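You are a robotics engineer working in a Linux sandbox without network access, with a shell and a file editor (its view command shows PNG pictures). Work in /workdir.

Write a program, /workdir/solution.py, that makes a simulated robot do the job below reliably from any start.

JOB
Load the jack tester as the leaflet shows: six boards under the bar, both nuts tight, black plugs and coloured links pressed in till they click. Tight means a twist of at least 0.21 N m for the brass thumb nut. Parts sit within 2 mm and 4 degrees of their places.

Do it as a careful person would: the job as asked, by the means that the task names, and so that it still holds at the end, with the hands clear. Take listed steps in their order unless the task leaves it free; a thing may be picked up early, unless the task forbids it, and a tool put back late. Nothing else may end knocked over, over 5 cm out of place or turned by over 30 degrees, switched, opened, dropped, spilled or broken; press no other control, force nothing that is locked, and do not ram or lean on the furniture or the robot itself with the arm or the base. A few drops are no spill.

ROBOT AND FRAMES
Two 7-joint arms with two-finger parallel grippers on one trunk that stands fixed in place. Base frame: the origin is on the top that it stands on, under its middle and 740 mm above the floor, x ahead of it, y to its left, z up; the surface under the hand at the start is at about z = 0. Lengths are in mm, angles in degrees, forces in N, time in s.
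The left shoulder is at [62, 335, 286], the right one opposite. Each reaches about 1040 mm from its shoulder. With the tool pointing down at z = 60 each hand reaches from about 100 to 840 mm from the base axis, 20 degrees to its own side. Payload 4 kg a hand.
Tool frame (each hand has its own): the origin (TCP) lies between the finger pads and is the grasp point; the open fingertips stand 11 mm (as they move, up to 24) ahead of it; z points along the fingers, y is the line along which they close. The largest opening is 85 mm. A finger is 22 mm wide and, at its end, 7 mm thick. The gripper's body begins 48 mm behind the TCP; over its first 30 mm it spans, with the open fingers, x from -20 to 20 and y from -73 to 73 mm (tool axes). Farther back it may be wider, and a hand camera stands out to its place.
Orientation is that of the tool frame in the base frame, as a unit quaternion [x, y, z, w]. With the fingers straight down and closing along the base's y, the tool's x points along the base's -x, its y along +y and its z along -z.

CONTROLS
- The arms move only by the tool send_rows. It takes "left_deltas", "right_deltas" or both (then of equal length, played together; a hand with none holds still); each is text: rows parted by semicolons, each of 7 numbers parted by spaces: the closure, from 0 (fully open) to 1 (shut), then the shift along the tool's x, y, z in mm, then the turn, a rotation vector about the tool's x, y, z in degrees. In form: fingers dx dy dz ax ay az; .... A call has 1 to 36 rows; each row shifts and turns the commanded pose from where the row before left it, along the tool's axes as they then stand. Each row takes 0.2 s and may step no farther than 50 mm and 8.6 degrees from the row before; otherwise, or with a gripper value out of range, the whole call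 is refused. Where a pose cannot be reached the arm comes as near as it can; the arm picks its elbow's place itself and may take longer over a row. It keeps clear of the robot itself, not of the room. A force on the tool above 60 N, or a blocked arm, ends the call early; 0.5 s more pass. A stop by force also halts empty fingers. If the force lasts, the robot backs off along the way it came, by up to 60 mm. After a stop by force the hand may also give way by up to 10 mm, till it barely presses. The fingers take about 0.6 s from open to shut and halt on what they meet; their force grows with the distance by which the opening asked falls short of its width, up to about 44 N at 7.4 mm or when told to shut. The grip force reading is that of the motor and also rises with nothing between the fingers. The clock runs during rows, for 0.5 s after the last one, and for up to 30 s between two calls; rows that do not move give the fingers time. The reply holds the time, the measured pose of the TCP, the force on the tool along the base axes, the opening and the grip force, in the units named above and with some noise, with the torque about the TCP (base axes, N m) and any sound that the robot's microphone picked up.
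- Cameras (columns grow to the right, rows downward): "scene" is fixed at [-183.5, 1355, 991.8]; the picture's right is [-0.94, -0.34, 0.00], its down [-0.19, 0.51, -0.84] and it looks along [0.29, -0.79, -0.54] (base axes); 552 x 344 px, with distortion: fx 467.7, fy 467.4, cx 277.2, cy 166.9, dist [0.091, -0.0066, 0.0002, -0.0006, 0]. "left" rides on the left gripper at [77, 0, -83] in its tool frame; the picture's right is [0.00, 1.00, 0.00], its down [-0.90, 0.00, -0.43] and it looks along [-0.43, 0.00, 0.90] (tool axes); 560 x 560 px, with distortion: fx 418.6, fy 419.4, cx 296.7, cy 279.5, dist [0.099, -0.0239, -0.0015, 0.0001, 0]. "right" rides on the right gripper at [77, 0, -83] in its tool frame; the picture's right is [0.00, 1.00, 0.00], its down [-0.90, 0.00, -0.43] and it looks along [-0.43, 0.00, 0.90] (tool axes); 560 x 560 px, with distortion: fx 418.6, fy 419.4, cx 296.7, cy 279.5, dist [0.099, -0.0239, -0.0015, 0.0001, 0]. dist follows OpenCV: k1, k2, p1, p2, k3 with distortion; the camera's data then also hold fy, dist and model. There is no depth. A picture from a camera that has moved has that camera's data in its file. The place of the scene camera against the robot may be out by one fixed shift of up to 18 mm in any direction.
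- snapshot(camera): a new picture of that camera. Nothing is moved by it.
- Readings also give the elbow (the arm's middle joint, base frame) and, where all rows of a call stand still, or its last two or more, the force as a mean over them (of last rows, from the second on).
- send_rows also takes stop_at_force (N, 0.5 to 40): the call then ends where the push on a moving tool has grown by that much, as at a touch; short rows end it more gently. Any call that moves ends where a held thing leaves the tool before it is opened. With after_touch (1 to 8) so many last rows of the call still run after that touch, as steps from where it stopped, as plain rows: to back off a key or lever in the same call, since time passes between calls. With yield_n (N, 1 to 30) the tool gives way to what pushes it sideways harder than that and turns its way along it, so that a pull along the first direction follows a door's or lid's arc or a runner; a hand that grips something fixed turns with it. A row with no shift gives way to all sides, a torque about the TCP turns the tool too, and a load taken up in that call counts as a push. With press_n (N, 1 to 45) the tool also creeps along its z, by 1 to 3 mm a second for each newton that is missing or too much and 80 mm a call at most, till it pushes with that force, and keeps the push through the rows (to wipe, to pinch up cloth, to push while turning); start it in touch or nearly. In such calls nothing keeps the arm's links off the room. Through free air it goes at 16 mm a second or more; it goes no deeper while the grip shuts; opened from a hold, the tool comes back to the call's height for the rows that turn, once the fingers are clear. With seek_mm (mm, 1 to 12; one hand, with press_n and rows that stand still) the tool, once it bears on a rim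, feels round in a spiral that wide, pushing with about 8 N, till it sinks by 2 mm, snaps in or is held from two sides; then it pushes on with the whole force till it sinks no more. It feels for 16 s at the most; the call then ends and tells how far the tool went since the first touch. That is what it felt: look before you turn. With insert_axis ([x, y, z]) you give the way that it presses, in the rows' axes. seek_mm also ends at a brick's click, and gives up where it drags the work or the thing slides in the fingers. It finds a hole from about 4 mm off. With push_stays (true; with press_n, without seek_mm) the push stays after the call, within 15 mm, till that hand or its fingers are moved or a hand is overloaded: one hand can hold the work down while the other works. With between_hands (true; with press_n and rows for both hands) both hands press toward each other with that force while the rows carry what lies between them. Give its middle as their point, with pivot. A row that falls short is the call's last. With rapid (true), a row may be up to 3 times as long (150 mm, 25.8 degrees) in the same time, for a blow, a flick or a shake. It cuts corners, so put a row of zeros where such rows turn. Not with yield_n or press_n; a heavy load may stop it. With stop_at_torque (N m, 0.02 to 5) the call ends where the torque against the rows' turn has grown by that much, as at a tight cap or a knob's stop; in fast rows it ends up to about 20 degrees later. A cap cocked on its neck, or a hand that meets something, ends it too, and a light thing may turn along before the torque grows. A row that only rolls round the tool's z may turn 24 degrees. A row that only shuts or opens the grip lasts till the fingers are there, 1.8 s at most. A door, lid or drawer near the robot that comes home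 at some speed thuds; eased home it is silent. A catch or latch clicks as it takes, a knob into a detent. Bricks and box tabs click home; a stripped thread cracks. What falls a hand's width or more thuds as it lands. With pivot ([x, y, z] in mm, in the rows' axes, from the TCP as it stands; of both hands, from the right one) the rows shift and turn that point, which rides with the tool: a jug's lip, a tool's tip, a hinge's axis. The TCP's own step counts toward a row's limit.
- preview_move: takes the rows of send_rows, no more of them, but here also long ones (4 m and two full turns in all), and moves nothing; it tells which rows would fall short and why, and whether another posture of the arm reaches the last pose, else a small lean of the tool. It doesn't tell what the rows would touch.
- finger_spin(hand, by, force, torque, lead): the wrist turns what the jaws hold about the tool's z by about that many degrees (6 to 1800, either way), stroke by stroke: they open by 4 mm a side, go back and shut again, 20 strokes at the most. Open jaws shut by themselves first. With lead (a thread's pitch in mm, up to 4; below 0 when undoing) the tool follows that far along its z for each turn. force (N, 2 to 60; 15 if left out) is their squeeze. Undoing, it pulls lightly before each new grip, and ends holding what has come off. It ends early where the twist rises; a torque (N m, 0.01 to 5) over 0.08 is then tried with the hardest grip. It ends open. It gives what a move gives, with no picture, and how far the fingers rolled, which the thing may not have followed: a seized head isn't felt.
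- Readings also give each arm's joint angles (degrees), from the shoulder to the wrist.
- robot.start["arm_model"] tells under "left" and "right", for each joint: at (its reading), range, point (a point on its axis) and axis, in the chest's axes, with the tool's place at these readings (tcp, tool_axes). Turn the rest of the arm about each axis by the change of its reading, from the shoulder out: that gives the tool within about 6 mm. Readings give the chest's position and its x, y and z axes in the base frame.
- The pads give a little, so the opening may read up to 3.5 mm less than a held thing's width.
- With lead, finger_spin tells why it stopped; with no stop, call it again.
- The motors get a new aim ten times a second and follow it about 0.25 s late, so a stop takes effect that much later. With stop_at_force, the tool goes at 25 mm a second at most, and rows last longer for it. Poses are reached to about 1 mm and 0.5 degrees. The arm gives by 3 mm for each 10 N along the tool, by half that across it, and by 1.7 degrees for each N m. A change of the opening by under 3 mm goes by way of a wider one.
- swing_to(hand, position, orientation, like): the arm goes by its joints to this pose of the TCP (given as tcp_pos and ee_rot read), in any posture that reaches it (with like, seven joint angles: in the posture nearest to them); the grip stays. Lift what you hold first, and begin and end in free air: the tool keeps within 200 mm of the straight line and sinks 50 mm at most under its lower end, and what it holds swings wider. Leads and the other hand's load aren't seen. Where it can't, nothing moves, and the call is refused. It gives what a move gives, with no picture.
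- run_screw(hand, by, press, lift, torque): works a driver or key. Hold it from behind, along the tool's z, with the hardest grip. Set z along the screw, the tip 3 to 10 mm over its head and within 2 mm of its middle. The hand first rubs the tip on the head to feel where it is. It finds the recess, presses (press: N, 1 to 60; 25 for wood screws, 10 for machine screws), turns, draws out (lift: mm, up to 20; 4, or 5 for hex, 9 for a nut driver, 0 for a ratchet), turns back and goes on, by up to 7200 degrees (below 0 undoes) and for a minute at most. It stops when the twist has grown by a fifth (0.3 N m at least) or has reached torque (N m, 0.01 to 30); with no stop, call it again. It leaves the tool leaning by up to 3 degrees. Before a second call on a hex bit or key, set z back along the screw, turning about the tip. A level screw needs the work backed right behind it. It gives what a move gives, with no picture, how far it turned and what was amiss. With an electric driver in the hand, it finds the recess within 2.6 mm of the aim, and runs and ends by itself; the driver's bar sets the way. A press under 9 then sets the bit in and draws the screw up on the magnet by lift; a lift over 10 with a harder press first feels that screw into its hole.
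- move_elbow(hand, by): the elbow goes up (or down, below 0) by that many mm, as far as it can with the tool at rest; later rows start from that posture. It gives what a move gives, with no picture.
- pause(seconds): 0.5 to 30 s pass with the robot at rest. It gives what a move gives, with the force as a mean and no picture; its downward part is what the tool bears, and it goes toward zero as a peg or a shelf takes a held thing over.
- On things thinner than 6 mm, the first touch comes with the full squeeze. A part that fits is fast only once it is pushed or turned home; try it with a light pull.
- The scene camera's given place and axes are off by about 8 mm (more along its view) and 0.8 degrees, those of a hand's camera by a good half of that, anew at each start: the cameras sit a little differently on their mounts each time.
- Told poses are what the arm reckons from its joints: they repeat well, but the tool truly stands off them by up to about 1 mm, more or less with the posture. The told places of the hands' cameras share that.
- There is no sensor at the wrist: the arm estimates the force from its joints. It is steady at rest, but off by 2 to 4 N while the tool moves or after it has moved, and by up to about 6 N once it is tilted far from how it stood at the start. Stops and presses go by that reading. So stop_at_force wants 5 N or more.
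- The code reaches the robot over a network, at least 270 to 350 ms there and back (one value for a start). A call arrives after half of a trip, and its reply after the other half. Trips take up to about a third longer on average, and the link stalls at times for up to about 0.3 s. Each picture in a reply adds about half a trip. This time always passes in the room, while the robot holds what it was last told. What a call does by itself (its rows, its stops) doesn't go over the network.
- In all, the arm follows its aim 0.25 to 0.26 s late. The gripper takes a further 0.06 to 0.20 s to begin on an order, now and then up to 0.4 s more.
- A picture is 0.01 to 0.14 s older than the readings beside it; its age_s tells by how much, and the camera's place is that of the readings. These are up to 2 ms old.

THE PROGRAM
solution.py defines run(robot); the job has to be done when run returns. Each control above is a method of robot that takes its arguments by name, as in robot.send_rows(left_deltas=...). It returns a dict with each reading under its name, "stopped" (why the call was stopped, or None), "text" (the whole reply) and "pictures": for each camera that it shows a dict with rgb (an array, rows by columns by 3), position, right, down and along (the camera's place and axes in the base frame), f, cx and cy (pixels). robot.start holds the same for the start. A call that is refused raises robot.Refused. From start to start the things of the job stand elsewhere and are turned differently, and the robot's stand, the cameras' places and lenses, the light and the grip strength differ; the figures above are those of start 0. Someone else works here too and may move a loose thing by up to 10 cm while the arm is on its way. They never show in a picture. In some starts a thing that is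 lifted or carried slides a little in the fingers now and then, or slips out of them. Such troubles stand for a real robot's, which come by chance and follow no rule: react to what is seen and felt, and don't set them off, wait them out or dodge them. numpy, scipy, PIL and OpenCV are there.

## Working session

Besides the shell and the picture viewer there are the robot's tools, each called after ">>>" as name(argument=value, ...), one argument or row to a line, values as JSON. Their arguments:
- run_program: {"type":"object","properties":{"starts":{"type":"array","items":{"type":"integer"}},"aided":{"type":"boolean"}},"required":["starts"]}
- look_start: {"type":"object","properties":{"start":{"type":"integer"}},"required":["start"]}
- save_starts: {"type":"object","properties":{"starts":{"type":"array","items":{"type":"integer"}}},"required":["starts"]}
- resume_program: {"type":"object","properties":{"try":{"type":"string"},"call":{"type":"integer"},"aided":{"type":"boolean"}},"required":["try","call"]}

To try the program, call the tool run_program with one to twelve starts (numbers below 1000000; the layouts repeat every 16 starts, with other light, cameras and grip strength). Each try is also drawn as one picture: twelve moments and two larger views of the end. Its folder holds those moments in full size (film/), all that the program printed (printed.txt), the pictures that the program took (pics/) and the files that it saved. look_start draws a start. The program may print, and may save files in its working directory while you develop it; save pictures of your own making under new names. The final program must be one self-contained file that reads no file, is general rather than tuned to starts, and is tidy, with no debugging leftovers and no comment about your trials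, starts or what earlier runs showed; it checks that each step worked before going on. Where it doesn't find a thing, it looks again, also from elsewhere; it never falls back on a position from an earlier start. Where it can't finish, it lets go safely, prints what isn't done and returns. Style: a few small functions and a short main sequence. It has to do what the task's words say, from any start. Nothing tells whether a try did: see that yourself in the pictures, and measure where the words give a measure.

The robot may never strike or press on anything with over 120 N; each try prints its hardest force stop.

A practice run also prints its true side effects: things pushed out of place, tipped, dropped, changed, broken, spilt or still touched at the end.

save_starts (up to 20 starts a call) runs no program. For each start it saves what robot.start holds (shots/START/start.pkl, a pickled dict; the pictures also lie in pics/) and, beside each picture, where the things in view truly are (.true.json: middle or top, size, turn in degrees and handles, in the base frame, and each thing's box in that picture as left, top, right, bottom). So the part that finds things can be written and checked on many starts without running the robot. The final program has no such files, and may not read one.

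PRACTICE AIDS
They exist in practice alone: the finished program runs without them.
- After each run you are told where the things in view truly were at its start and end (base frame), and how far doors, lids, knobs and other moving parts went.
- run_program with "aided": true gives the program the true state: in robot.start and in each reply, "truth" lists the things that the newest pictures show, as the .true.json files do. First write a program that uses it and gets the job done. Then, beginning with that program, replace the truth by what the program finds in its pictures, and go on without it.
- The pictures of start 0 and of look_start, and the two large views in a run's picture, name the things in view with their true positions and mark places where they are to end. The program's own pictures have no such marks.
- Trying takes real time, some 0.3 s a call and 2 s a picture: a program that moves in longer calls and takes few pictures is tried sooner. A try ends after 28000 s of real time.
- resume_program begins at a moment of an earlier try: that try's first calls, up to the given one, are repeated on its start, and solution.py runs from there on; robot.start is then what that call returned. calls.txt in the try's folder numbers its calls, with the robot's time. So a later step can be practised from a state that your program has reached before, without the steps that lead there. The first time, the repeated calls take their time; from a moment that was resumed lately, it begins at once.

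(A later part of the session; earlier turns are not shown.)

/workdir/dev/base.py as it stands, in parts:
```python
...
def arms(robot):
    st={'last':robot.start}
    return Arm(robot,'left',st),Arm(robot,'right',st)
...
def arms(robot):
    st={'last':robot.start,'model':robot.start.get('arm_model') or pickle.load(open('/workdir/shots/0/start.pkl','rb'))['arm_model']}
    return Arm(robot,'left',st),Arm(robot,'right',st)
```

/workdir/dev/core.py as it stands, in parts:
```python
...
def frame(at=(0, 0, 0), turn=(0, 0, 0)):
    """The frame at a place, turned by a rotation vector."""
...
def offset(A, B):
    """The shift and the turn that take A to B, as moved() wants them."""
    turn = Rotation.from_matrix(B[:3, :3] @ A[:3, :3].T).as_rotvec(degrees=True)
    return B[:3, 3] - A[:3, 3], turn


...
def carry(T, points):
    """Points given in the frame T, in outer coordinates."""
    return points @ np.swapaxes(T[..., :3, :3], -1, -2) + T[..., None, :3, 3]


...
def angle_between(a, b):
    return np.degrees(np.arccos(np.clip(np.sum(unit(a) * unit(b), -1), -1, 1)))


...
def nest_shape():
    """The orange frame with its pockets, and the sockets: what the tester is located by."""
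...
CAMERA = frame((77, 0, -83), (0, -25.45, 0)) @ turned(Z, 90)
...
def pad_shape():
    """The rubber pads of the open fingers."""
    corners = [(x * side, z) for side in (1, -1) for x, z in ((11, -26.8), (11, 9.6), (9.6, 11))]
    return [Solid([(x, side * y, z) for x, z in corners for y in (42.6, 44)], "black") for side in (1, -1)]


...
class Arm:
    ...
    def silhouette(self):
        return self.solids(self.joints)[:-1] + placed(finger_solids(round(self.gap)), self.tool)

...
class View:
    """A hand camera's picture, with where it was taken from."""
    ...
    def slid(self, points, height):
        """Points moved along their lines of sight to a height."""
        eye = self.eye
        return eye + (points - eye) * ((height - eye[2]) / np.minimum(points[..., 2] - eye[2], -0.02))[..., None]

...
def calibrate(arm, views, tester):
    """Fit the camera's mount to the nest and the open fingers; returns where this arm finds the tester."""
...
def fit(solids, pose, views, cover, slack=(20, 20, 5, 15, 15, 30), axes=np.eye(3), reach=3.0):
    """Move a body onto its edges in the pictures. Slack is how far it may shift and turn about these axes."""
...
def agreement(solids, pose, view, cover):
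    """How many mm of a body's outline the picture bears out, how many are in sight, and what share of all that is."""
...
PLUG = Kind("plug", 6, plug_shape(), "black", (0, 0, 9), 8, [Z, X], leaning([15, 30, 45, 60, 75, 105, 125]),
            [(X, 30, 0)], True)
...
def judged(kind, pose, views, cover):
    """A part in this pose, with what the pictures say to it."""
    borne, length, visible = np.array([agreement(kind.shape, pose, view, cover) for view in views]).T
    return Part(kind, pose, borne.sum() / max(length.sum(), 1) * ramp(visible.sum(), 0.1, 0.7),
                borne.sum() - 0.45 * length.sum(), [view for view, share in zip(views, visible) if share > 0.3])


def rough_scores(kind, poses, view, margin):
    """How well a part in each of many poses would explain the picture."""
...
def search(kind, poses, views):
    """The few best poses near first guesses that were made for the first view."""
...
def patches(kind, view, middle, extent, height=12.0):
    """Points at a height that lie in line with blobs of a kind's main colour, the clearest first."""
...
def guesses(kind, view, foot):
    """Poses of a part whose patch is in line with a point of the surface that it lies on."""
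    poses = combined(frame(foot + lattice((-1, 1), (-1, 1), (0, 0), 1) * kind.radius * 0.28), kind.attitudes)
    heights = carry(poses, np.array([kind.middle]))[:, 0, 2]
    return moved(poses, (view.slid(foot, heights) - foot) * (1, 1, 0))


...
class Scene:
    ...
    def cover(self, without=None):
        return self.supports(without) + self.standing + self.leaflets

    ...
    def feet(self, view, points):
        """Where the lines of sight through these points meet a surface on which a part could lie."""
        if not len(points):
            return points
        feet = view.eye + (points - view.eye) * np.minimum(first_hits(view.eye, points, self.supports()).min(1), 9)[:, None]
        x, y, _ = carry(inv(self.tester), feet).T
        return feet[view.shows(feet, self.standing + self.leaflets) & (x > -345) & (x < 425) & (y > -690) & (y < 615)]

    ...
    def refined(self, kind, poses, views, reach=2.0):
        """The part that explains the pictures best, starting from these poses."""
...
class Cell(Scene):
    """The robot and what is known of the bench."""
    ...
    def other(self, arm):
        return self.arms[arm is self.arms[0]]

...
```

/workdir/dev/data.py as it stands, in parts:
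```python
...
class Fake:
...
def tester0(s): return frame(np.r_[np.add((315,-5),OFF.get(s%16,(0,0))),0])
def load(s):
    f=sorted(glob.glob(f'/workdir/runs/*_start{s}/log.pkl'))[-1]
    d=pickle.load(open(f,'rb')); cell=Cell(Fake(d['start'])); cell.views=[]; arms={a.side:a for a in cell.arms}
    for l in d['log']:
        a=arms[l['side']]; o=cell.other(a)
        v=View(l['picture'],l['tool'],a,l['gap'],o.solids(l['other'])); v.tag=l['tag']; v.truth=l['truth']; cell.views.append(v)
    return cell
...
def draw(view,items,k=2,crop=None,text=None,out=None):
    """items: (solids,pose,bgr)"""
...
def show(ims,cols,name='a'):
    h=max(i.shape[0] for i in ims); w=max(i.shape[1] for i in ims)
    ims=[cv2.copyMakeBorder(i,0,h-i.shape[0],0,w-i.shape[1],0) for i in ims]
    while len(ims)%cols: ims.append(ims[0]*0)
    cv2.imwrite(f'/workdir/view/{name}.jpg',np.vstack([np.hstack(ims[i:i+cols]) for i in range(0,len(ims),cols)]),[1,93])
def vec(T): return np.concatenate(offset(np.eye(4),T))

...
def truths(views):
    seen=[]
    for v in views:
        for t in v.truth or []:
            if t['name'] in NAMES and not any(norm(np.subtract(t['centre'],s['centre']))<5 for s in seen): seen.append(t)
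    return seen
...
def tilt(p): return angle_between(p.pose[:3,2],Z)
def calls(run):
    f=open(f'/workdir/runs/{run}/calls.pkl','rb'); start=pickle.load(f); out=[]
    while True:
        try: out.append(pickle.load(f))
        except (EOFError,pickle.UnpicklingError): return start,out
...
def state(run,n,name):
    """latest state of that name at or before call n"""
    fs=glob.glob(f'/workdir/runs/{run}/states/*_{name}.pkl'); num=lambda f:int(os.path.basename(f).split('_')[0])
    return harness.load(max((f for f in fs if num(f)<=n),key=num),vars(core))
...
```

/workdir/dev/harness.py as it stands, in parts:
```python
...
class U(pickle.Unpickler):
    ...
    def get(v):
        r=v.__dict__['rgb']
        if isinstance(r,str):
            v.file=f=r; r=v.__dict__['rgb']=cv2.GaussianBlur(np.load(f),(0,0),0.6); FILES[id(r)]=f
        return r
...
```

```bash
cd /workdir/dev; cat x_exp.py; cat harness.py hooks.py x_log.py data.py ed.py build.sh nt.sh pr.sh tr.sh; for r in 011_start4 011_start3 011_start11; do echo == $r; ./nt.sh $r 0 999 LOG; done
```

```text
import os
def stuck(cell, rel, mode):
    P = carry(cell.tester, np.array([rel], float))[0]
    look_round(cell, P + 15 * Z, 170, 60)
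    part = min(cell.loose(PLUG), key=lambda p: norm(p.pose[:3, 3] - P)); solids = cell.obstacles(part)
    note('plug', part.pose[:3, 3], part.pose[:3, 2])
    grips = reachable(cell, free_grips(part, solids), solids)
    want = X if mode == 'slidex' else Y
    grip = min(grips, key=lambda g: g.cost + angle_between(g.tool[:3, 2], -part.pose[:3, 2]) / 3 - 5 * abs(g.tool[:3, 1] @ want))
    take_hold(cell, grip); arm = grip.arm; T0 = arm.tool; up = part.pose[:3, 2]; base = carry(part.pose, np.array([[0, 0, -8.]]))[0]
    def log(tag):
        v = cell.snap(arm); t = min((t for t in v.truth if t['name'] == 'black test plug'), key=lambda t: norm(t['centre'] - P))
        note('LOG', tag, arm.tool[:3, 3] - T0[:3, 3], 'F', arm.read('force'), 'gap', arm.gap, 'plug', np.subtract(t['centre'], part.pose[:3, 3]).round())
        return t['centre'][2] - P[2] > 16 or arm.gap < 5
    about = lambda h, turn: frame(base + h * up, turn) @ frame(-base) @ T0
    for k in range(1, 13):
        h = 2.5 * k
        if mode == 'slow': arm.shift(2.5 * up, step=0.5, settle=5)
        elif mode == 'twist': arm.glide(about(h - 2, 50 * up), about(h - 0.6, -50 * up), about(h, 0 * up), settle=2)
        elif mode == 'rock': arm.glide(*[about(h - 2.5 + 2.5 * a / 360, 7 * turned(Z, a)[:3, 0]) for a in range(0, 361, 45)], about(h, 0 * Z), settle=2)
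        elif mode == 'slidex': arm.glide(moved(T0, 1.5 * k * X + k * Z), step=0.5, settle=2)
        elif mode == 'tip': arm.glide(about(0.6 * h, 5 * k * Y), step=1, settle=2)
        elif mode == 'tipx': arm.glide(about(0.6 * h, 5 * k * X), step=1, settle=2)
        if log(f'{mode}{k}') or norm(arm.read('force')) > 48: break
    let_go(arm)

def trial(cell, seat):
    survey(cell, [])
    part = inspect(cell, choose(cell, seat)); arm, _ = take(cell, part, seat); grip = arm.load
    _, goal, joints = seatings(grip, seat, cell.obstacles(part))[0]
    cell.travel(arm, joints); measure_load(cell, arm, watch_load(cell, arm))
    offs = ((1.3, 0, 0), (0, 1.5, 0), (0, 0, 4), (-2, 1, 0), (1, -2.5, 2), (3, 0, 0))
    for mode, (x, y, yaw) in product(('wiggle', 'seek'), offs):
        arm.line_up(moved(goal, (x, y, seat.height), yaw * Z) @ inv(grip.in_hand)); arm.sounds = []
        h = lower(arm, goal); R = arm.tool[:3, :3]
        if mode == 'wiggle':
            T = arm.tool
            path = [moved(T, 1.5 * turned(Z, a)[:3, 0] - (1 + a / 180) * Z, 1.5 * np.sin(np.radians(1.5 * a)) * Z) for a in range(0, 720, 45)]
            r = arm.glide(*path, moved(T, -5 * Z), settle=2)
        else:
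            r = arm.play(arm.still(2), press_n=10 if seat.kind is BOARD else 24, seek_mm=3, insert_axis=(-R[2]).tolist())
        note('LOG', mode, (x, y, yaw), 'h %.1f ->' % h, np.concatenate(offset(goal, part.pose)), 'F', arm.read('force'), arm.sounds, r['stopped'])
        arm.shift((seat.height + 12) * Z, step=2)
        measure_load(cell, arm, [cell.anchored(cell.snap(a)) for a in cell.arms])
    lay_down(cell, arm, seat)

def run(robot):
    s = int(os.getcwd().split('start')[-1]); cell = Cell(robot); learn_station(cell); seats = seats_on(cell.tester)
    if s % 16 == 14: stuck(cell, (5, -298, 25), ['slow', 'twist', 'rock', 'slidex', 'tip', 'tipx'][s // 16])
    elif s == 11: stuck(cell, (-55, -298, 25), 'slow')
    elif s == 10: stuck(cell, (-98, -277, 24), 'slow')
    elif s in (4, 8): trial(cell, seats[2])
    else: trial(cell, seats[-2])
"""dev only: trace, state snapshots (states/N_name.pkl), resume"""
import pickle,time,builtins,os,io,sys,glob,traceback
import numpy as np, cv2
class P(pickle.Pickler):
    def persistent_id(s,o):
        n=type(o).__name__
        if n=='Kind': return ('kind',o.name)
        if n=='Hold': return ('hold',)+next((k.name,i) for k in s.G['KINDS'] for i,h in enumerate(s.G['holds_of'](k)) if h is o)
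        if n=='Logged': return ('robot',)
        if isinstance(o,type) and s.G.get(o.__name__) is o and o.__name__!='Rotation': return ('class',o.__name__)
        if isinstance(o,np.ndarray) and o.ndim==3 and o.dtype==np.uint8: return ('rgb',s.files[id(o)])
class U(pickle.Unpickler):
    def persistent_load(s,p):
        K={k.name:k for k in s.G['KINDS']}
        if p[0]=='kind': return K[p[1]]
        if p[0]=='hold': return s.G['holds_of'](K[p[1]])[p[2]]
        if p[0]=='robot': return s.robot
        if p[0]=='class': return s.G[p[1]]
        return p[1]
FILES={}
def lazy(G):
    V=G['View']
    def get(v):
        r=v.__dict__['rgb']
        if isinstance(r,str):
            v.file=f=r; r=v.__dict__['rgb']=cv2.GaussianBlur(np.load(f),(0,0),0.6); FILES[id(r)]=f
        return r
    V.rgb=property(get,lambda v,x:v.__dict__.__setitem__('rgb',x))
def load(f,G,robot=None):
    lazy(G); u=U(open(f,'rb')); u.G=G; u.robot=robot; return u.load()
class Logged:
    def __init__(s,robot):
        s._r=robot; s.start=robot.start; s.Refused=robot.Refused; s._f=open('trace.txt','w'); s._n=0; s._t=time.time(); s._p=open('calls.pkl','wb'); s.last=None; s.truth=None
        if 'arm_model' not in s.start: s.start=dict(s.start,arm_model=pickle.load(open('/workdir/shots/0/start.pkl','rb'))['arm_model'])
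        pickle.dump({k:v for k,v in s.start.items() if k!='pictures'},s._p)
    def note(s,*a): print('      #',*a,file=s._f,flush=True)
    def __getattr__(s,name):
        if name.startswith('__'): raise AttributeError(name)
        def f(**k):
            if os.path.exists('/workdir/STOP') or time.time()-s._t>LIMIT: raise KeyboardInterrupt
            s._n+=1; t=time.time()
            try: r=getattr(s._r,name)(**k)
            except s.Refused as e:
                s._n-=1; print(name,'REFUSED',e,file=s._f,flush=True); pickle.dump((name,k,str(e)),s._p); raise
            side=k.get('hand') or k.get('camera') or ('left' if 'left_deltas' in k else 'right')
            o={a:b for a,b in k.items() if a not in('hand','camera','left_deltas','right_deltas','like','position','orientation')}
            line=f"{s._n} [{t-s._t:.0f}+{time.time()-t:.1f}] {name[:5]} {side[0]}"
            if name=='send_rows': line+=f" n={k[side+'_deltas'].count(';')+1}"
            if 'time' in r:
                ex=[l for l in r['text'].split('\n') if not l.startswith(('time','left_','right_','chest','truth')) and 'joints allow' not in l]
                line+=f" {o or ''} t={r['time']} p={r[side+'_tcp_pos']} F={r[side+'_force']} gap={r[side+'_finger_gap']}/{r[side+'_grasp_force']} q={[round(v) for v in r[side+'_joint angles']]} {' | '.join(ex)}"
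            print(line.replace(', ',','),file=s._f,flush=True)
            if name=='snapshot':
                s.last=os.path.abspath(f'raw/{s._n}.npy'); np.save(s.last,r['pictures'][side]['rgb']); s.truth=r.get('truth')
            pickle.dump((name,k,{a:b for a,b in r.items() if a!='pictures'}),s._p); s._p.flush()
            return r
        return f
LIMIT=float(open('/workdir/dev/limit').read())
def main(G,run,robot):
    cv2.setNumThreads(1)
    r=Logged(robot); os.makedirs('raw',exist_ok=True); os.makedirs('states',exist_ok=True)
    def pr(*a):
        r.note('PRINT',*a)
        if not G.get('QUIET',True) or str(a[0]).startswith(('Not','The')): builtins.print(*a)
    G['print']=pr; G['note']=r.note; np.set_printoptions(precision=1,suppress=True,linewidth=200)
    init=G['View'].__init__
    def vinit(v,*a): init(v,*a); FILES[id(v.rgb)]=r.last; v.truth=r.truth; v.n=r._n
    G['View'].__init__=vinit
    vec=lambda T:np.concatenate(G['offset'](np.eye(4),T)); off=lambda A,B:np.concatenate(G['offset'](A,B))
    def save(name,*o):
        p=P(open(f'states/{r._n}_{name}.pkl','wb')); p.G=G; p.files=FILES; p.dump(o)
    def desc(cell,p): return f"{p.kind.name}{(p.pose-cell.tester)[:3,3].round().astype(int).tolist()}t{G['angle_between'](p.pose[:3,2],G['Z']):.0f}s{p.score:.2f}".replace(' ','')
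    def wrap(owner,name,before=None,after=None,keep=True):
        d=G if owner is None else None
        f=G.get(name) if d else getattr(G[owner],name,None)
        if f is None: return
        def g(*a,**k):
            if keep: save(name,*a)
            b=before(*a) if before else None
            if isinstance(b,str): r.note(name,b)
            res=f(*a,**k)
            if after: r.note(name,'->',after(res,b,*a))
            return res
        if d: G[name]=g
        else: setattr(G[owner],name,g)
    exec(open('/workdir/dev/hooks.py').read(),dict(G,G=G,wrap=wrap,desc=desc,vec=vec,off=off,r=r))
    c=time.process_time()
    try: run(r)
    except KeyboardInterrupt: builtins.print('CUT OFF by the harness')
    except Exception: r.note(traceback.format_exc()); raise
    builtins.print('real %.0f s, cpu %.0f s'%(time.time()-r._t,time.process_time()-c))
wrap(None,'fill',lambda cell,seat:f"=== {seat.kind.name} y={(seat.poses[0]-cell.tester)[1,3]:.0f}")
wrap(None,'survey',None,lambda res,b,cell,*a:' '.join(desc(cell,p) for p in cell.loose()))
wrap('Scene','find_parts')
wrap('Scene','review',lambda cell,*a:list(cell.parts),lambda res,b,cell,*a:' '.join(['-'+desc(cell,p) for p in b if not any(q.kind is p.kind and norm(q.middle-p.middle)<6 for q in cell.parts)]+['+'+desc(cell,p) for p in cell.parts if not any(q.kind is p.kind and norm(q.middle-p.middle)<6 for q in b)]))
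wrap(None,'take',lambda cell,part,seat:desc(cell,part))
wrap(None,'take_hold',lambda cell,g:f"{g.arm.side} w{g.hold.width} gap{g.gap:.0f} cost{g.cost:.1f} tilt{angle_between(g.tool[:3,2],-Z):.0f} skew{vec(g.in_hand@inv(g.part.pose)@g.tool)[[3,5]]} at{g.tool[:3,3]}",keep=False)
wrap(None,'lay_down',lambda cell,arm,seat:'')
wrap(None,'put_in')
wrap(None,'measure_load',lambda cell,arm,views:arm.load.in_hand,lambda res,b,cell,arm,views:f"{arm.load.part.kind.name} lean{angle_between(arm.tool[:3,2],-Z):.0f} nv{len(views)} s{res.score:.2f} {off(b,inv(arm.tool)@res.pose)}")
wrap(None,'lower',None,lambda res,b,arm,goal:f"{off(goal,arm.load.part.pose)}",keep=False)
wrap('Seat','misfit',None,lambda res,*a:res,keep=False)
wrap(None,'is_seated',None,lambda res,*a:res)
import pickle as _pk, time as _tm, sys as _sys
_sys.path.insert(0, '/workdir/dev')
import harness as _h
_run = run
def run(robot): _h.main(globals(), _run, robot)
import pickle,glob,time,sys
from core import *
import core
np.set_printoptions(precision=2,suppress=True,linewidth=200)
OFF={2:(0,100),15:(0,100),4:(0,-100),8:(0,-100),9:(0,-100),11:(0,300),13:(0,400),14:(0,500),12:(-50,-150)}
class Fake:
    Refused=RuntimeError
    def __init__(s,start): s.start=start
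def tester0(s): return frame(np.r_[np.add((315,-5),OFF.get(s%16,(0,0))),0])
def load(s):
    f=sorted(glob.glob(f'/workdir/runs/*_start{s}/log.pkl'))[-1]
    d=pickle.load(open(f,'rb')); cell=Cell(Fake(d['start'])); cell.views=[]; arms={a.side:a for a in cell.arms}
    for l in d['log']:
        a=arms[l['side']]; o=cell.other(a)
        v=View(l['picture'],l['tool'],a,l['gap'],o.solids(l['other'])); v.tag=l['tag']; v.truth=l['truth']; cell.views.append(v)
    return cell
STARTS=[0,2,3,7,9,10,11,12,13,14,15]
def draw(view,items,k=2,crop=None,text=None,out=None):
    """items: (solids,pose,bgr)"""
    im=cv2.resize(view.rgb[:,:,::-1],None,fx=k,fy=k,interpolation=cv2.INTER_CUBIC)
    for solids,pose,col in items:
        p,n,c=outline(solids,carry(inv(pose),view.eye[None])[0],2.5/view.scale(pose[:3,3])*2/k*1.5)
        for u in (view.project(carry(pose,p))+.5)*k-.5:
            if abs(u).max()<1e4: cv2.circle(im,(int(u[0]*16),int(u[1]*16)),8,col,-1,cv2.LINE_AA,4)
    if crop is not None:
        c,r=crop; u=(view.project(np.array([c],float))[0]+.5)*k; r=int(r*view.scale(np.array(c))*k)
        im=cv2.getRectSubPix(im,(2*r,2*r),tuple(map(float,u.round()+.5)))
    if out: im=cv2.resize(im,(out,out),interpolation=cv2.INTER_AREA)
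    if text: cv2.putText(im,text,(3,12),0,0.42,(0,255,255),1,cv2.LINE_AA)
    return im
def show(ims,cols,name='a'):
    h=max(i.shape[0] for i in ims); w=max(i.shape[1] for i in ims)
    ims=[cv2.copyMakeBorder(i,0,h-i.shape[0],0,w-i.shape[1],0) for i in ims]
    while len(ims)%cols: ims.append(ims[0]*0)
    cv2.imwrite(f'/workdir/view/{name}.jpg',np.vstack([np.hstack(ims[i:i+cols]) for i in range(0,len(ims),cols)]),[1,93])
def vec(T): return np.concatenate(offset(np.eye(4),T))

def loadcal(s):
    cell=load(s); T=cell.tester=tester0(s)
    try: CAL=pickle.load(open('/workdir/dev/cal2.pkl','rb'))
    except FileNotFoundError: CAL={}
    for a in cell.arms:
        if (s,a.side) not in CAL:
            c=T@inv(calibrate(a,[v for v in cell.views if v.tag=='cal' and v.arm is a],T)); CAL[s,a.side]=a.mount,c,a.gains
            pickle.dump(CAL,open('/workdir/dev/cal2.pkl','wb'))
        a.mount,a.correction,a.gains=CAL[s,a.side]
    cell.fixtures=placed(fixture_shapes(),T); cell.standing+=placed(neighbour_shapes(),T)
    return cell
NAMES={'jack board':'board','clamp bar':'bar','brass thumb nut':'nut','black test plug':'plug','red link plug':'red link','yellow link plug':'yellow link','blue link plug':'blue link'}
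def truths(views):
    seen=[]
    for v in views:
        for t in v.truth or []:
            if t['name'] in NAMES and not any(norm(np.subtract(t['centre'],s['centre']))<5 for s in seen): seen.append(t)
    return seen
def centre(p): return carry(p.pose,np.array([[0,0,9.5 if p.kind.name=='board' else 0]]))[0]
def match(p,T):
    c=[t for t in T if NAMES[t['name']]==p.kind.name]
    if not c: return None,99
    t=min(c,key=lambda t:norm(centre(p)-t['centre'])); return t,norm(centre(p)-t['centre'])
def tilt(p): return angle_between(p.pose[:3,2],Z)
def calls(run):
    f=open(f'/workdir/runs/{run}/calls.pkl','rb'); start=pickle.load(f); out=[]
    while True:
        try: out.append(pickle.load(f))
        except (EOFError,pickle.UnpicklingError): return start,out
def told(r,side): return frame(r[side+'_tcp_pos'],Rotation.from_quat(r[side+'_ee_rot']).as_rotvec(degrees=True))
import harness,os,re
def state(run,n,name):
    """latest state of that name at or before call n"""
    fs=glob.glob(f'/workdir/runs/{run}/states/*_{name}.pkl'); num=lambda f:int(os.path.basename(f).split('_')[0])
    return harness.load(max((f for f in fs if num(f)<=n),key=num),vars(core))
def states(batch,name):
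    for f in sorted(glob.glob(f'/workdir/runs/{batch}*/states/*_{name}.pkl'),key=lambda f:[int(x) for x in re.findall(r'\d+',f)]):
        b,s,n=re.findall(r'\d+',f)[:3]
        if os.path.basename(f)==f'{n}_{name}.pkl': yield f'{s}:{n}',harness.load(f,vars(core))
def raw(run,n,size=None):
    while not os.path.exists(f'/workdir/runs/{run}/raw/{n}.npy'): n-=1
    im=np.load(f'/workdir/runs/{run}/raw/{n}.npy')[:,:,::-1].copy()
    if size: im=cv2.resize(im,(size,size),interpolation=cv2.INTER_AREA)
    cv2.putText(im,f'{run[9:]}:{n}',(3,14),0,0.5,(0,255,255),1); return im
import glob
def sub(n,a,b,count=1):
    p=glob.glob(f'/workdir/dev/src/{n}*.py')[0]; s=open(p).read()
    assert a in s,(n,a); assert count!=1 or s.count(a)==1,(n,a,s.count(a))
    open(p,'w').write(s.replace(a,b))
def cut(n,a,b,new):
    """replace from a up to (not including) b; b=None: to the end"""
    p=glob.glob(f'/workdir/dev/src/{n}*.py')[0]; s=open(p).read()
    i=s.index(a); j=len(s) if b is None else s.index(b,i+1)
    open(p,'w').write(s[:i]+new+s[j:])
#!/bin/bash
# build.sh [extra ...]: core.py = the sources; solution.py = the sources + extras
cd /workdir; python3 - "$@" <<'P'
import glob,sys
s='\n\n\n'.join(open(f).read().strip('\n') for f in sorted(glob.glob('dev/src/*.py')))+'\n'
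open('dev/core.py','w').write(s)
for f in sys.argv[1:]: s+='\n\n'+open(f).read()
compile(s,'solution.py','exec'); open('solution.py','w').write(s)
P
#!/bin/bash
# nt.sh run from to [pattern]: notes only
awk -v a=$2 -v b=$3 '$1 ~ /^[0-9]+$/ {n=$1; next} n>=a && n<=b && !/review -> *$/ && !/fill ===/ {$1=""; print n $0}' /workdir/runs/$1/trace.txt | grep -E "${4:-.}" | tr -s ' ' | cut -c1-${5:-150}
#!/bin/bash
# pr.sh NNN : setbacks per run with call numbers
for d in $(ls -d /workdir/runs/$1_start* | sort -V); do echo -n "${d##*start}: "; awk '$1 ~ /^[0-9]+$/ {n=$1} /# PRINT/ && !/Not done/ {sub(/.*PRINT /,""); gsub(/the /,""); if(!($0 in c)) o[++k]=$0; c[$0]++; if(c[$0]<=4) l[$0]=l[$0] " " n} END {for(i=1;i<=k;i++) printf "%s x%d (%s ); ", substr(o[i],1,44), c[o[i]], l[o[i]]; print ""}' $d/trace.txt; done
#!/bin/bash
# tr.sh run from to : compact trace between call numbers
awk -v a=$2 -v b=$3 '$1 ~ /^[0-9]+$/ {n=$1} n>=a && n<=b' /workdir/runs/$1/trace.txt | sed -E 's/ \[[0-9]+\+[0-9.]+\]//; s/ q=\[[^]]*\]//; s/send_ //; s/ t=[0-9.]+//; s/\{.stop_at_force.: ([0-9.]+)\}/SF\1/; s/stopped in row ([0-9]+) \([a-z]+ hand\)/STOP\1/; s/; the commanded pose is now the measured one//' | sed -E "s/: the force on the tool changed by as much as was asked; the commanded pose now lies on the row.s line,as far along as the tool got//" | cut -c1-${4:-260}
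== 011_start4
71 LOG wiggle (1.3, 0, 0) h 2.8 -> [ 0.7 0.1 0.4 0.1 0.1 -0.1] F [-2.3 -0.8 10.9] [] None
77 LOG wiggle (0, 1.5, 0) h 3.3 -> [ 0.7 0.7 0.3 -0.3 -0. -0.1] F [-0.6 -2.4 8.4] [] None
85 LOG wiggle (0, 0, 4) h 3.1 -> [-0.2 -0.4 -0.1 -0.1 0. 4.1] F [ 0.8 -0.4 7.9] [] None
91 LOG wiggle (-2, 1, 0) h 3.5 -> [-0. 0.2 0.1 -0.4 -0.1 -0.1] F [ 3.6 -2.7 7.4] [] None
101 LOG wiggle (1, -2.5, 2) h 3.8 -> [ 1.7 -1.7 3.1 0.3 -0.1 2.1] F [-1.2 -1.3 11.9] [] None
109 LOG wiggle (3, 0, 0) h 3.6 -> [ 4.7 0.9 3.4 0. -0.4 -0.3] F [-1.3 -1.6 12.9] [] None
115 LOG seek (1.3, 0, 0) h 2.6 -> [-0.2 0. -0.1 -0.5 -0.1 -0.8] F [0.3 0.2 3.6] [] stopped in row 2 (right hand): it sank and bears again, or is held 
121 LOG seek (0, 1.5, 0) h 2.7 -> [ 0.4 -0.2 0.5 -0. 0.7 0.7] F [-2. 0.2 2.8] [] stopped in row 2 (right hand): it sank and bears again, or is held fr
130 LOG seek (0, 0, 4) h 3.6 -> [-0.4 1. 3.3 -0. -1.1 2.8] F [ 1.9 -0.2 2. ] [] stopped in row 2 (right hand): it sank and bears again, or is held fro
140 LOG seek (-2, 1, 0) h 2.8 -> [0.1 0.5 1.2 0.7 1.3 1.9] F [-6.2 -4.1 12.8] [] None
150 LOG seek (1, -2.5, 2) h 3.5 -> [ 0.4 -0.1 0.5 -0. 1. -0.4] F [-3.7 -0.5 3.1] [] stopped in row 2 (right hand): it sank and bears again, or is held
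160 LOG seek (3, 0, 0) h 4.6 -> [ 0.2 0.4 1.5 -1.3 1.8 -0.2] F [-3. 0.8 5. ] [] stopped in row 2 (right hand): it sank and bears again, or is held fro
== 011_start3
58 LOG wiggle (1.3, 0, 0) h 5.5 -> [ 0.5 -0.1 5. 0.1 0.5 -0. ] F [-3.9 -0.8 10.3] [] None
67 LOG wiggle (0, 1.5, 0) h 13.6 -> [ 0.3 -0. 9.9 -0.3 -0.1 0.1] F [-0.3 -3.6 2.3] [] None
74 LOG wiggle (0, 0, 4) h 12.6 -> [-0. 0. 11.7 -0.2 -0. 3.4] F [-0.3 -2.2 8.5] [] None
84 LOG wiggle (-2, 1, 0) h 14.6 -> [-0.2 -0.1 10.8 -0. -0.5 -0.3] F [ 2.3 -1.6 3. ] [] None
94 LOG wiggle (1, -2.5, 2) h 14.6 -> [-0. -0.3 11.6 0.3 -0.4 1.7] F [-2.4 2.7 4.1] [] None
100 LOG wiggle (3, 0, 0) h 14.4 -> [ 3.8 0.9 14.3 0.2 0.2 -0. ] F [-1.7 -0.4 8.7] [] None
106 LOG seek (1.3, 0, 0) h 9.4 -> [ 0.4 -0.1 -0.3 -0.1 -0.3 -0.3] F [-0.1 -1.1 2. ] ['snap'] stopped in row 2 (right hand): it sank and bears again, o
115 LOG seek (0, 1.5, 0) h 11.6 -> [-0. -0.3 -0.2 0.5 -0. -0.2] F [-1.1 -2.1 -0.2] ['snap'] stopped in row 2 (right hand): it sank and bears again, or
122 LOG seek (0, 0, 4) h 12.3 -> [ 0.2 -0.4 -0.1 0.5 0.6 0.2] F [0.4 0.8 0.7] ['snap'] stopped in row 2 (right hand): it sank and bears again, or is h
129 LOG seek (-2, 1, 0) h 9.3 -> [ 0.2 -0.3 -0.1 0.4 0.6 -0.1] F [ 0.2 -1.4 0.3] ['snap'] stopped in row 2 (right hand): it sank and bears again, or i
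135 LOG seek (1, -2.5, 2) h 14.0 -> [ 0.1 -0.3 0.2 0.4 0.1 -0.2] F [ 1.1 -0.1 -0.4] ['snap'] stopped in row 2 (right hand): it sank and bears again, o
145 LOG seek (3, 0, 0) h 15.0 -> [-0. -0.4 0. 0.2 -0.4 -0.1] F [ 0.9 -1.2 0.9] ['snap'] stopped in row 2 (right hand): it sank and bears again, or is 
== 011_start11
35 LOG slow1 [-0.1 -0.1 0. ] F [-1.9 0. -2.5] gap 12.8 plug [0. 0. 0.]
37 LOG slow2 [-0.8 -0.1 1.5] F [ 0.8 2.8 -9. ] gap 12.8 plug [0. 0. 0.]
39 LOG slow3 [-0.6 -0.3 3.8] F [ -1.4 1.7 -20.1] gap 13.3 plug [0. 0. 0.]
41 LOG slow4 [-0.6 0. 5.8] F [-0.6 2.3 -9.6] gap 12.8 plug [0. 0. 1.]
43 LOG slow5 [-0.6 0. 8.7] F [-1.8 3.6 -9.8] gap 12.8 plug [1. 0. 2.]
45 LOG slow6 [-0.2 0. 10.7] F [-2.8 1.3 -7. ] gap 12.8 plug [2. 0. 3.]
47 LOG slow7 [ 0.3 0.5 13.8] F [-2.2 2.9 -2. ] gap 12.8 plug [3. 0. 3.]
49 LOG slow8 [ 0.2 0.3 16.2] F [-0.8 0.5 -4.3] gap 12.8 plug [4. 0. 4.]
51 LOG slow9 [ 0.2 0.7 19.5] F [ 0.9 4.6 -9.9] gap 12.8 plug [5. 0. 4.]
53 LOG slow10 [-2.9 -0.1 22.7] F [-8.3 1.5 -0.2] gap 0.0 plug [10. 0. 2.]
```

```bash
cd /workdir/dev
cat > t_a.py <<'E'
from data import *
ims=[]
for s in (14,30,46):
    cell,views,mid,ext=state(f'011_start{s}',999,'review')
    P=carry(cell.tester,np.array([(5,-298,25.)]))[0]
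    print(s,[t['centre'] for t in truths(views) if 'test' in t['name']],P)
    for v in views:
        pts=patches(PLUG,v,v.slid(mid,12),ext); f=cell.feet(v,pts)
        print(' patches',(pts-P).round()[:,:2].tolist(),'feet',(f-P).round().tolist(),[round(float(rough_scores(PLUG,guesses(PLUG,v,x),v,2.5).max()),2) for x in f], 'true rough',rough_scores(PLUG,frame(P)[None],v,2.5))
        ims.append(draw(v,[(PLUG.shape,frame(P),(0,0,255))],2,(P,60),out=400))
    p=cell.refined(PLUG,[frame(P)],views); print(' from truth',p and (p.score,vec(p.pose)))
show(ims,3)
E
python3 t_a.py
```

```text
14 [[165.0, 559.0, 7.0], [462.0, 251.0, 7.0], [382.0, 318.0, 7.0], [443.0, 122.0, 7.0], [320.0, 197.0, 25.0]] [320.29 196.8   24.93]
 patches [[-0.0, -4.0], [26.0, -26.0], [-20.0, -22.0]] feet [[1.0, -4.0, -8.0], [24.0, -28.0, -25.0], [-18.0, -21.0, -8.0]] [0.92, 0.37, 0.33] true rough [0.37]
 patches [[6.0, -4.0], [62.0, -64.0], [-40.0, -24.0]] feet [[4.0, -3.0, -8.0], [68.0, -69.0, -21.0], [-41.0, -22.0, -8.0]] [0.89, 0.46, 0.43] true rough [0.77]
 from truth (np.float64(0.6702952630935154), array([320.26, 196.75,  25.03,  -0.02,  -0.56,   6.5 ]))
30 [[165.0, 559.0, 7.0], [63.0, 223.0, 7.0], [462.0, 251.0, 7.0], [382.0, 318.0, 7.0], [443.0, 122.0, 7.0], [320.0, 197.0, 25.0]] [319.52 198.25  22.78]
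 patches [[3.0, -6.0], [27.0, -28.0], [-31.0, -28.0], [-15.0, -24.0], [33.0, 38.0]] feet [[3.0, -6.0, -8.0], [25.0, -30.0, -23.0], [-37.0, -30.0, -23.0], [-14.0, -23.0, -8.0], [33.0, 38.0, -8.0]] [0.87, 0.32, 0.48, 0.34, 0.18] true rough [0.56]
 patches [[9.0, -5.0], [61.0, -63.0], [39.0, -65.0], [-35.0, -25.0], [-25.0, -65.0]] feet [[7.0, -4.0, -8.0], [68.0, -69.0, -21.0], [43.0, -69.0, -17.0], [-36.0, -24.0, -8.0], [-24.0, -69.0, -17.0]] [0.88, 0.42, 0.37, 0.43, 0.52] true rough [0.78]
 from truth (np.float64(0.6773450434821072), array([321.4 , 197.3 ,  22.85,   0.6 ,   1.17,  -7.08]))
46 [[164.0, 559.0, 7.0], [63.0, 223.0, 7.0], [462.0, 251.0, 7.0], [382.0, 318.0, 7.0], [443.0, 122.0, 7.0], [320.0, 197.0, 25.0]] [319.41 196.91  25.16]
 patches [[-0.0, -2.0], [26.0, -28.0], [-36.0, -26.0]] feet [[1.0, -2.0, -8.0], [24.0, -30.0, -25.0], [-42.0, -28.0, -25.0]] [0.88, 0.38, 0.45] true rough [0.38]
 patches [[6.0, -4.0], [60.0, -64.0], [44.0, -66.0], [2.0, -68.0], [-40.0, -24.0]] feet [[4.0, -3.0, -8.0], [66.0, -69.0, -21.0], [47.0, -69.0, -18.0], [3.0, -69.0, -15.0], [-41.0, -22.0, -8.0]] [0.89, 0.45, 0.41, 0.56, 0.43] true rough [0.77]
 from truth (np.float64(0.6849739599006655), array([319.48, 197.02,  24.74,  -0.24,  -0.68,   1.45]))
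```

View /workdir/view/a.jpg

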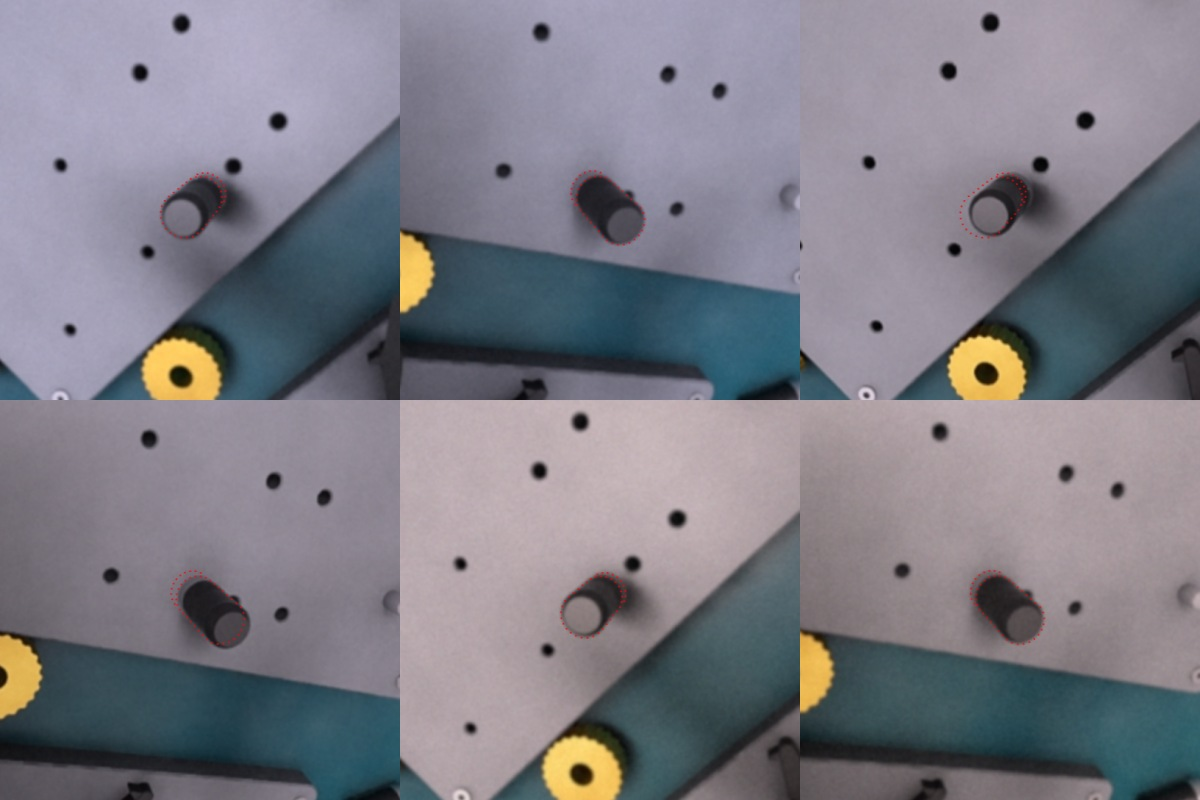

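```bash
cd /workdir/dev; cat > t_a.py <<'E'
from data import *
for d in sorted(glob.glob('../runs/01[01]_start*')):
    run=os.path.basename(d)
    try: cell,views,mid,ext=state(run,60,'review')
    except Exception as e: print(run,'-'); continue
    print(run,vec(cell.tester)[[0,1,2,5]].round(1),*[f"| {vec(inv(CAMERA)@a.mount).round(1)} c{np.concatenate(offset(cell.tester,inv(a.correction)@cell.tester)).round(1)}".replace('  ',' ') for a in cell.arms])
cell,views,mid,ext=state(f'011_start14',999,'review')
P=carry(cell.tester,np.array([(5,-298,25.)]))[0]
for v in views:
    f=cell.feet(v,patches(PLUG,v,v.slid(mid,12),ext))[0]; poses=guesses(PLUG,v,f); sc=rough_scores(PLUG,poses,v,2.5); poses=poses[np.argsort(-sc)[:120]]
    print(np.unique(angle_between(poses[:,:3,2],Z).round(),return_counts=True))
    vs=[v]+[o for o in views if o is not v]
    for p in search(PLUG,poses,vs):
        q=judged(PLUG,fit(PLUG.shape,p,vs,cell.cover(),(20,20,10,15,15,30),reach=2),vs,cell.cover())
        print(p[:3,3]-P,angle_between(p[:3,2],Z).round(),q.score,q.pose[:3,3]-P,tilt(q))
E
python3 t_a.py
```

```text
010_start0 [315.1  -4.9  -0.1  -0. ] | [ 0.1 0.1 -3.5 0.2 0. -0.1] c[ 0. 0. -0. 0. -0. 0.] | [-1.2 2.1 5.4 -0.3 0.1 0.1] c[-0. -0. 0. 0. -0. -0.]
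010_start10 [314.4  -4.7   0.    0. ] | [-0.4 6.2 -1.2 -0.3 0.6 -0.1] c[ 0.2 -0.1 -0.2 0.  0. -0. ] | [ 5. -1.3 6.5 -0.4 0.4 -0.6] c[-0.2 0.1 0.2 0.  0.  0. ]
010_start11 [315.1 294.9  -0.2   0.2] | [-8.8 -5.3 2.7 -0.6 0.2 -0.2] c[ 0.  0.4 -0.1 -0. -0.  0.2] | [ 4.3 -1.5 -4.4 -0.6 -0.  0.1] c[-0. -0.4 0.1 -0. -0. -0.2]
010_start12 [ 265.3 -154.6   -0.2    0. ] | [ 2.1 1.3 -2.2 0.  0. -0.4] c[ 0.4 -0.3 -0.2 0. -0.  0. ] | [-1.8 -1.4 -9.4 0.4 0. -0.1] c[-0.4 0.3 0.2 0.  0. -0. ]
010_start13 -
010_start14 [314.9 494.7   0.1   0. ] | [-3.9 -1.6 -3.7 0.2 0.1 0.3] c[-0.3 -0. -0.  0. -0.  0. ] | [ 1.4 5.6 -8.6 0.  0.2 -0.2] c[ 0.3 0.  0. -0. -0. -0. ]
010_start2 [314.7  95.3   0.    0. ] | [-0.1 1.6 -0.1 0.6 0. -0.2] c[ 0.1 -0.2 -0. -0.  0.  0. ] | [-3.5 -6. -1.  0. -0.3 0. ] c[-0.1 0.2 0. -0.  0. -0. ]
010_start4 [ 315. -105.   -0.   -0.] | [-1.8 0.2 1.4 0.6 -0.  0.2] c[-0. -0.1 -0. -0.  0.  0. ] | [ 0.2 -4.  1.1 -0.5 -0.1 0.1] c[ 0.  0.1 0. -0.  0. -0. ]
010_start5 [315.   -5.4   0.3   0. ] | [-1.9 3.8 15.1 -0.  0.2 -0.1] c[ 0.3 0.4 -0.2 -0. -0.  0. ] | [-3.7 5.8 -4.  0.2 0.1 -0.2] c[-0.3 -0.4 0.2 -0.  0. -0. ]
010_start6 [314.7  -5.2  -0.3  -0.4] | [-0.8 -4.7 2.5 0.4 -0.  0.4] c[-0.4 -0.2 0.6 -0.  0. -0.3] | [-2.8 5.4 -6.5 0.2 -0.1 0.3] c[ 0.4 0.2 -0.6 -0.1 0.  0.3]
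010_start7 [315.1  -4.5  -0.1   0. ] | [ 0.1 -0.8 -5.  0.1 0.1 -0.1] c[ 0.1 -0.2 -0.1 0. -0.  0. ] | [-2.1 -0.7 2.6 -0.  0.5 -0. ] c[-0.1 0.2 0.1 0. -0. -0. ]
010_start8 [ 315.  -105.1   -0.     0. ] | [-1.5 2.7 5.8 0.2 0.6 -0. ] c[ 0.3 -0.1 0.2 -0.  0.  0.1] | [-0.2 2.4 6.7 -0.4 0.2 0.3] c[-0.3 0.1 -0.2 -0.  0. -0.1]
011_start11 [314.9 295.   -0.2   0.1] | [-8.6 -4.8 2.7 -0.5 0.1 0. ] c[-0.  0.1 -0.2 0.  0.  0. ] | [ 4.1 -1.3 -4.4 -0.4 0.1 0.1] c[ 0. -0.1 0.2 0.  0. -0. ]
011_start14 [315.1 494.8  -0.1   0. ] | [-4. -1.6 -3.7 0.2 0.2 0.3] c[-0.4 0.  0.2 0. -0.  0. ] | [ 1.3 5.7 -8.6 0.1 0.3 -0.2] c[ 0.4 -0. -0.2 -0. -0. -0. ]
011_start3 [314.8  -4.8   0.7   0.1] | [-6.  3.3 1.  0.1 0.2 0.5] c[-0.2 -0.1 0.3 -0.  0. -0. ] | [-1.3 1.2 2.4 0.5 -0.  0.3] c[ 0.2 0.1 -0.3 -0.  0.  0. ]
011_start30 [314.9 496.3  -2.2  -0.1] | [ 2.4 1.4 -9.2 -0.4 0.3 -0.2] c[ 0.1 -1.4 1.9 -0.  0.  0.1] | [ 0.  0.2 7.8 -0.1 0.  0.5] c[-0.1 1.4 -1.9 -0.  0. -0.1]
011_start4 [ 314.7 -104.9   -0.1   -0.1] | [-1.9 0.2 1.4 0.7 0.  0.2] c[-0. -0.1 -0.1 0.  0.  0. ] | [ 0.3 -4.1 1.2 -0.5 -0.2 0.2] c[ 0.  0.1 0.1 -0.  0. -0. ]
011_start46 [314.6 494.9   0.2  -0. ] | [-1.1 3.8 10.3 0.4 0.  0.1] c[-0.1 0.1 0.4 -0.  0. -0.1] | [-2.5 -4.4 3.6 0.1 -0.3 -0.1] c[ 0.1 -0.1 -0.4 -0. -0.  0.1]
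011_start78 [315.2 494.6  -0.4  -0. ] | [-0.6 -2.  6.6 -0. -0.1 -0.3] c[ 0.1 -0.  0.3 0. -0.  0. ] | [0.7 4.3 1.2 0.5 0.1 0.1] c[-0.1 0. -0.3 -0. -0. -0. ]
011_start94 [315.4 494.8   0.1  -0. ] | [-1.4 6.  0.2 -0.  0.3 0.3] c[-0.1 0.1 -0.3 0. -0. -0. ] | [-0.8 4.8 -1.4 -0. -0.4 -0.3] c[ 0.1 -0.1 0.3 -0. -0.  0. ]
(array([  0.,  15.,  30.,  45.,  60.,  75.,  90., 125.]), array([30, 57, 25,  3,  1,  1,  1,  2]))
[ 0.96 -0.78 -1.71] 23.0 0.44008064927820606 [ 0.8  -0.55 -2.72] 22.54520313738137
[ 4.63 -1.48  5.49] 15.0 0.25375421441854196 [ 3.55 -1.7   3.56] 18.324192572219864
[-4.5   0.79 -4.36] 45.0 0.3865413755494445 [-4.3   1.22 -4.73] 40.25261778326407
(array([  0.,  15.,  30.,  45.,  60.,  75.,  90., 105.]), array([48, 32, 24,  4,  6,  3,  2,  1]))
[ 6.29 -3.94  3.65] 50.0 0.33714187512662447 [ 6.22 -3.78  5.05] 56.672806251794874
[ 0.06 -0.93  0.25] 28.0 0.39410032965291747 [-0.47 -0.42 -0.63] 26.025893443504994
[ 6.69 -4.39  4.55] 65.0 0.3212478150204178 [ 6.08 -3.92  5.14] 57.188844790726705
```

```bash
cd /workdir/dev; ls ../runs/011_start30/pics | head -30; cat ../runs/011_start30/pics/*5*.json | head -c 900; ./tr.sh 011_start30 0 30 150
```

```text
000_left.json
000_left.png
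000_right.json
000_right.png
000_scene.json
000_scene.png
002_right.json
002_right.png
009_left.json
009_left.png
012_left.json
012_left.png
014_left.json
014_left.png
021_right.json
021_right.png
024_right.json
024_right.png
026_right.json
026_right.png
029_right.json
029_right.png
031_right.json
031_right.png
1 swing r  p=[266.1,289.8,385.5] F=[-0.5,0.1,-0.3] gap=85.1/0.0 
2 snaps r
3 swing r  p=[555.6,-121.2,362.8] F=[-0.9,1.2,1.1] gap=85.1/0.1 
4 swing r  p=[424.7,-515.2,331.4] F=[-0.6,0.4,0.5] gap=85.1/0.1 
5 swing r  p=[108.0,-601.0,294.1] F=[0.3,-0.4,-0.7] gap=85.1/0.1 
6 swing l  p=[325.1,542.9,171.3] F=[-0.3,1.1,0.4] gap=85.1/0.0 
7 snaps l
8 swing l  p=[341.2,435.7,158.8] F=[-2.2,0.7,1.0] gap=85.1/0.1 
9 snaps l
10 swing l  p=[264.0,498.0,176.5] F=[-0.5,0.4,-0.3] gap=85.1/0.0 
11 snaps l
12 swing l  p=[108.2,600.7,295.1] F=[-0.9,-0.3,0.2] gap=85.1/0.1 
13 swing r  p=[617.0,-342.3,332.4] F=[0.0,-1.8,0.8] gap=85.1/0.0 
14 swing r  p=[301.1,420.8,329.3] F=[0.0,1.1,0.6] gap=85.1/0.1 
15 swing r  p=[301.4,420.4,158.7] F=[-2.3,-0.4,1.1] gap=85.1/0.0 
16 snaps r
17 swing r  p=[344.6,432.3,159.5] F=[-0.6,0.0,1.1] gap=85.1/0.1 
18 snaps r
19 swing r  p=[335.1,394.0,131.3] F=[-2.4,1.6,-0.3] gap=85.1/0.0 
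20 snaps r
21 swing r  p=[321.1,174.2,111.1] F=[-1.6,0.6,0.2] gap=85.1/0.1 
22 snaps r
23 swing r  p=[295.7,185.3,110.6] F=[-0.9,0.1,-1.0] gap=85.1/0.0 
24 snaps r
      # review -> +nut[-46,-337,8]t3s0.85
      # Traceback (most recent call last):
  File "/workdir/dev/harness.py", line 88, in main
    try: run(r)
         ~~~^^^
  File "solution.py", line 1800, in run
    if s % 16 == 14: stuck(cell, (5, -298, 25), ['slow', 'twist', 'rock', 'slidex', 'tip', 'tipx'][s // 16])
                     ~~~~~^^^^^^^^^^^^^^^^^^^^^^^^^^^^^^^^^^^^^^^^^^^^^^^^^^^^^^^^^^^^^^^^^^^^^^^^^^^^^^^^^^
  File "solution.py", line 1756, in stuck
    part = min(cell.loose(PLUG), key=lambda p: norm(p.pose[:3, 3] - P)); solids = cell.obstacles(part)
ValueError: min() iterable argument is empty
cat: '../runs/011_start30/pics/*5*.json': No such file or directory
```

```bash
cd /workdir/dev; cat >> data.py <<'E'
import json
def shots(run,count=99):
    """a fresh cell and the first views of a run"""
    start,cs=calls(run); cell=Cell(Fake(start)); arms={a.side:a for a in cell.arms}; out=[]
    metas=[f for f in sorted(glob.glob(f'/workdir/runs/{run}/pics/*.json'),key=lambda f:int(os.path.basename(f).split('_')[0])) if not os.path.basename(f).startswith('000') and 'true' not in f]; n=0
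    for name,k,r in cs:
        if isinstance(r,str): continue
        n+=1
        if name!='snapshot': cell.arms[0].readings.update(r); continue
        if len(out)>=min(count,len(metas)): break
        p=json.load(open(metas[len(out)])); p['rgb']=np.load(f'/workdir/runs/{run}/raw/{n}.npy'); a=arms[k['camera']]
        v=View(p,a.told,a,a.gap,cell.other(a).silhouette()); v.n=n; v.truth=r.get('truth'); out.append(v)
    return cell,out
E
cat > t_a.py <<'E'
from data import *
cell,V=shots('011_start30',7); a=cell.arms[1]; vs=V[4:7]; T=tester0(14)
t=calibrate(a,vs,T); print(vec(t),vec(inv(CAMERA)@a.mount),[np.round(agreement(nest_shape(),t,v,[])) for v in vs])
print([norm(offset(x.tool,y.tool)[1]).round() for x,y in combinations(vs,2)])
show([draw(v,[(nest_shape(),t,(0,0,255)),(pad_shape(),v.tool,(0,255,0))],1) for v in vs],3)
E
python3 t_a.py
```

```text
[314.81 497.6   -4.14  -0.02  -0.    -0.19] [ 0.02  0.17  7.72 -0.15  0.03  0.54] [array([1554., 1602.,    1.]), array([1541., 1593.,    1.]), array([1181., 1272.,    1.])]
[np.float64(104.0), np.float64(179.0), np.float64(76.0)]
```

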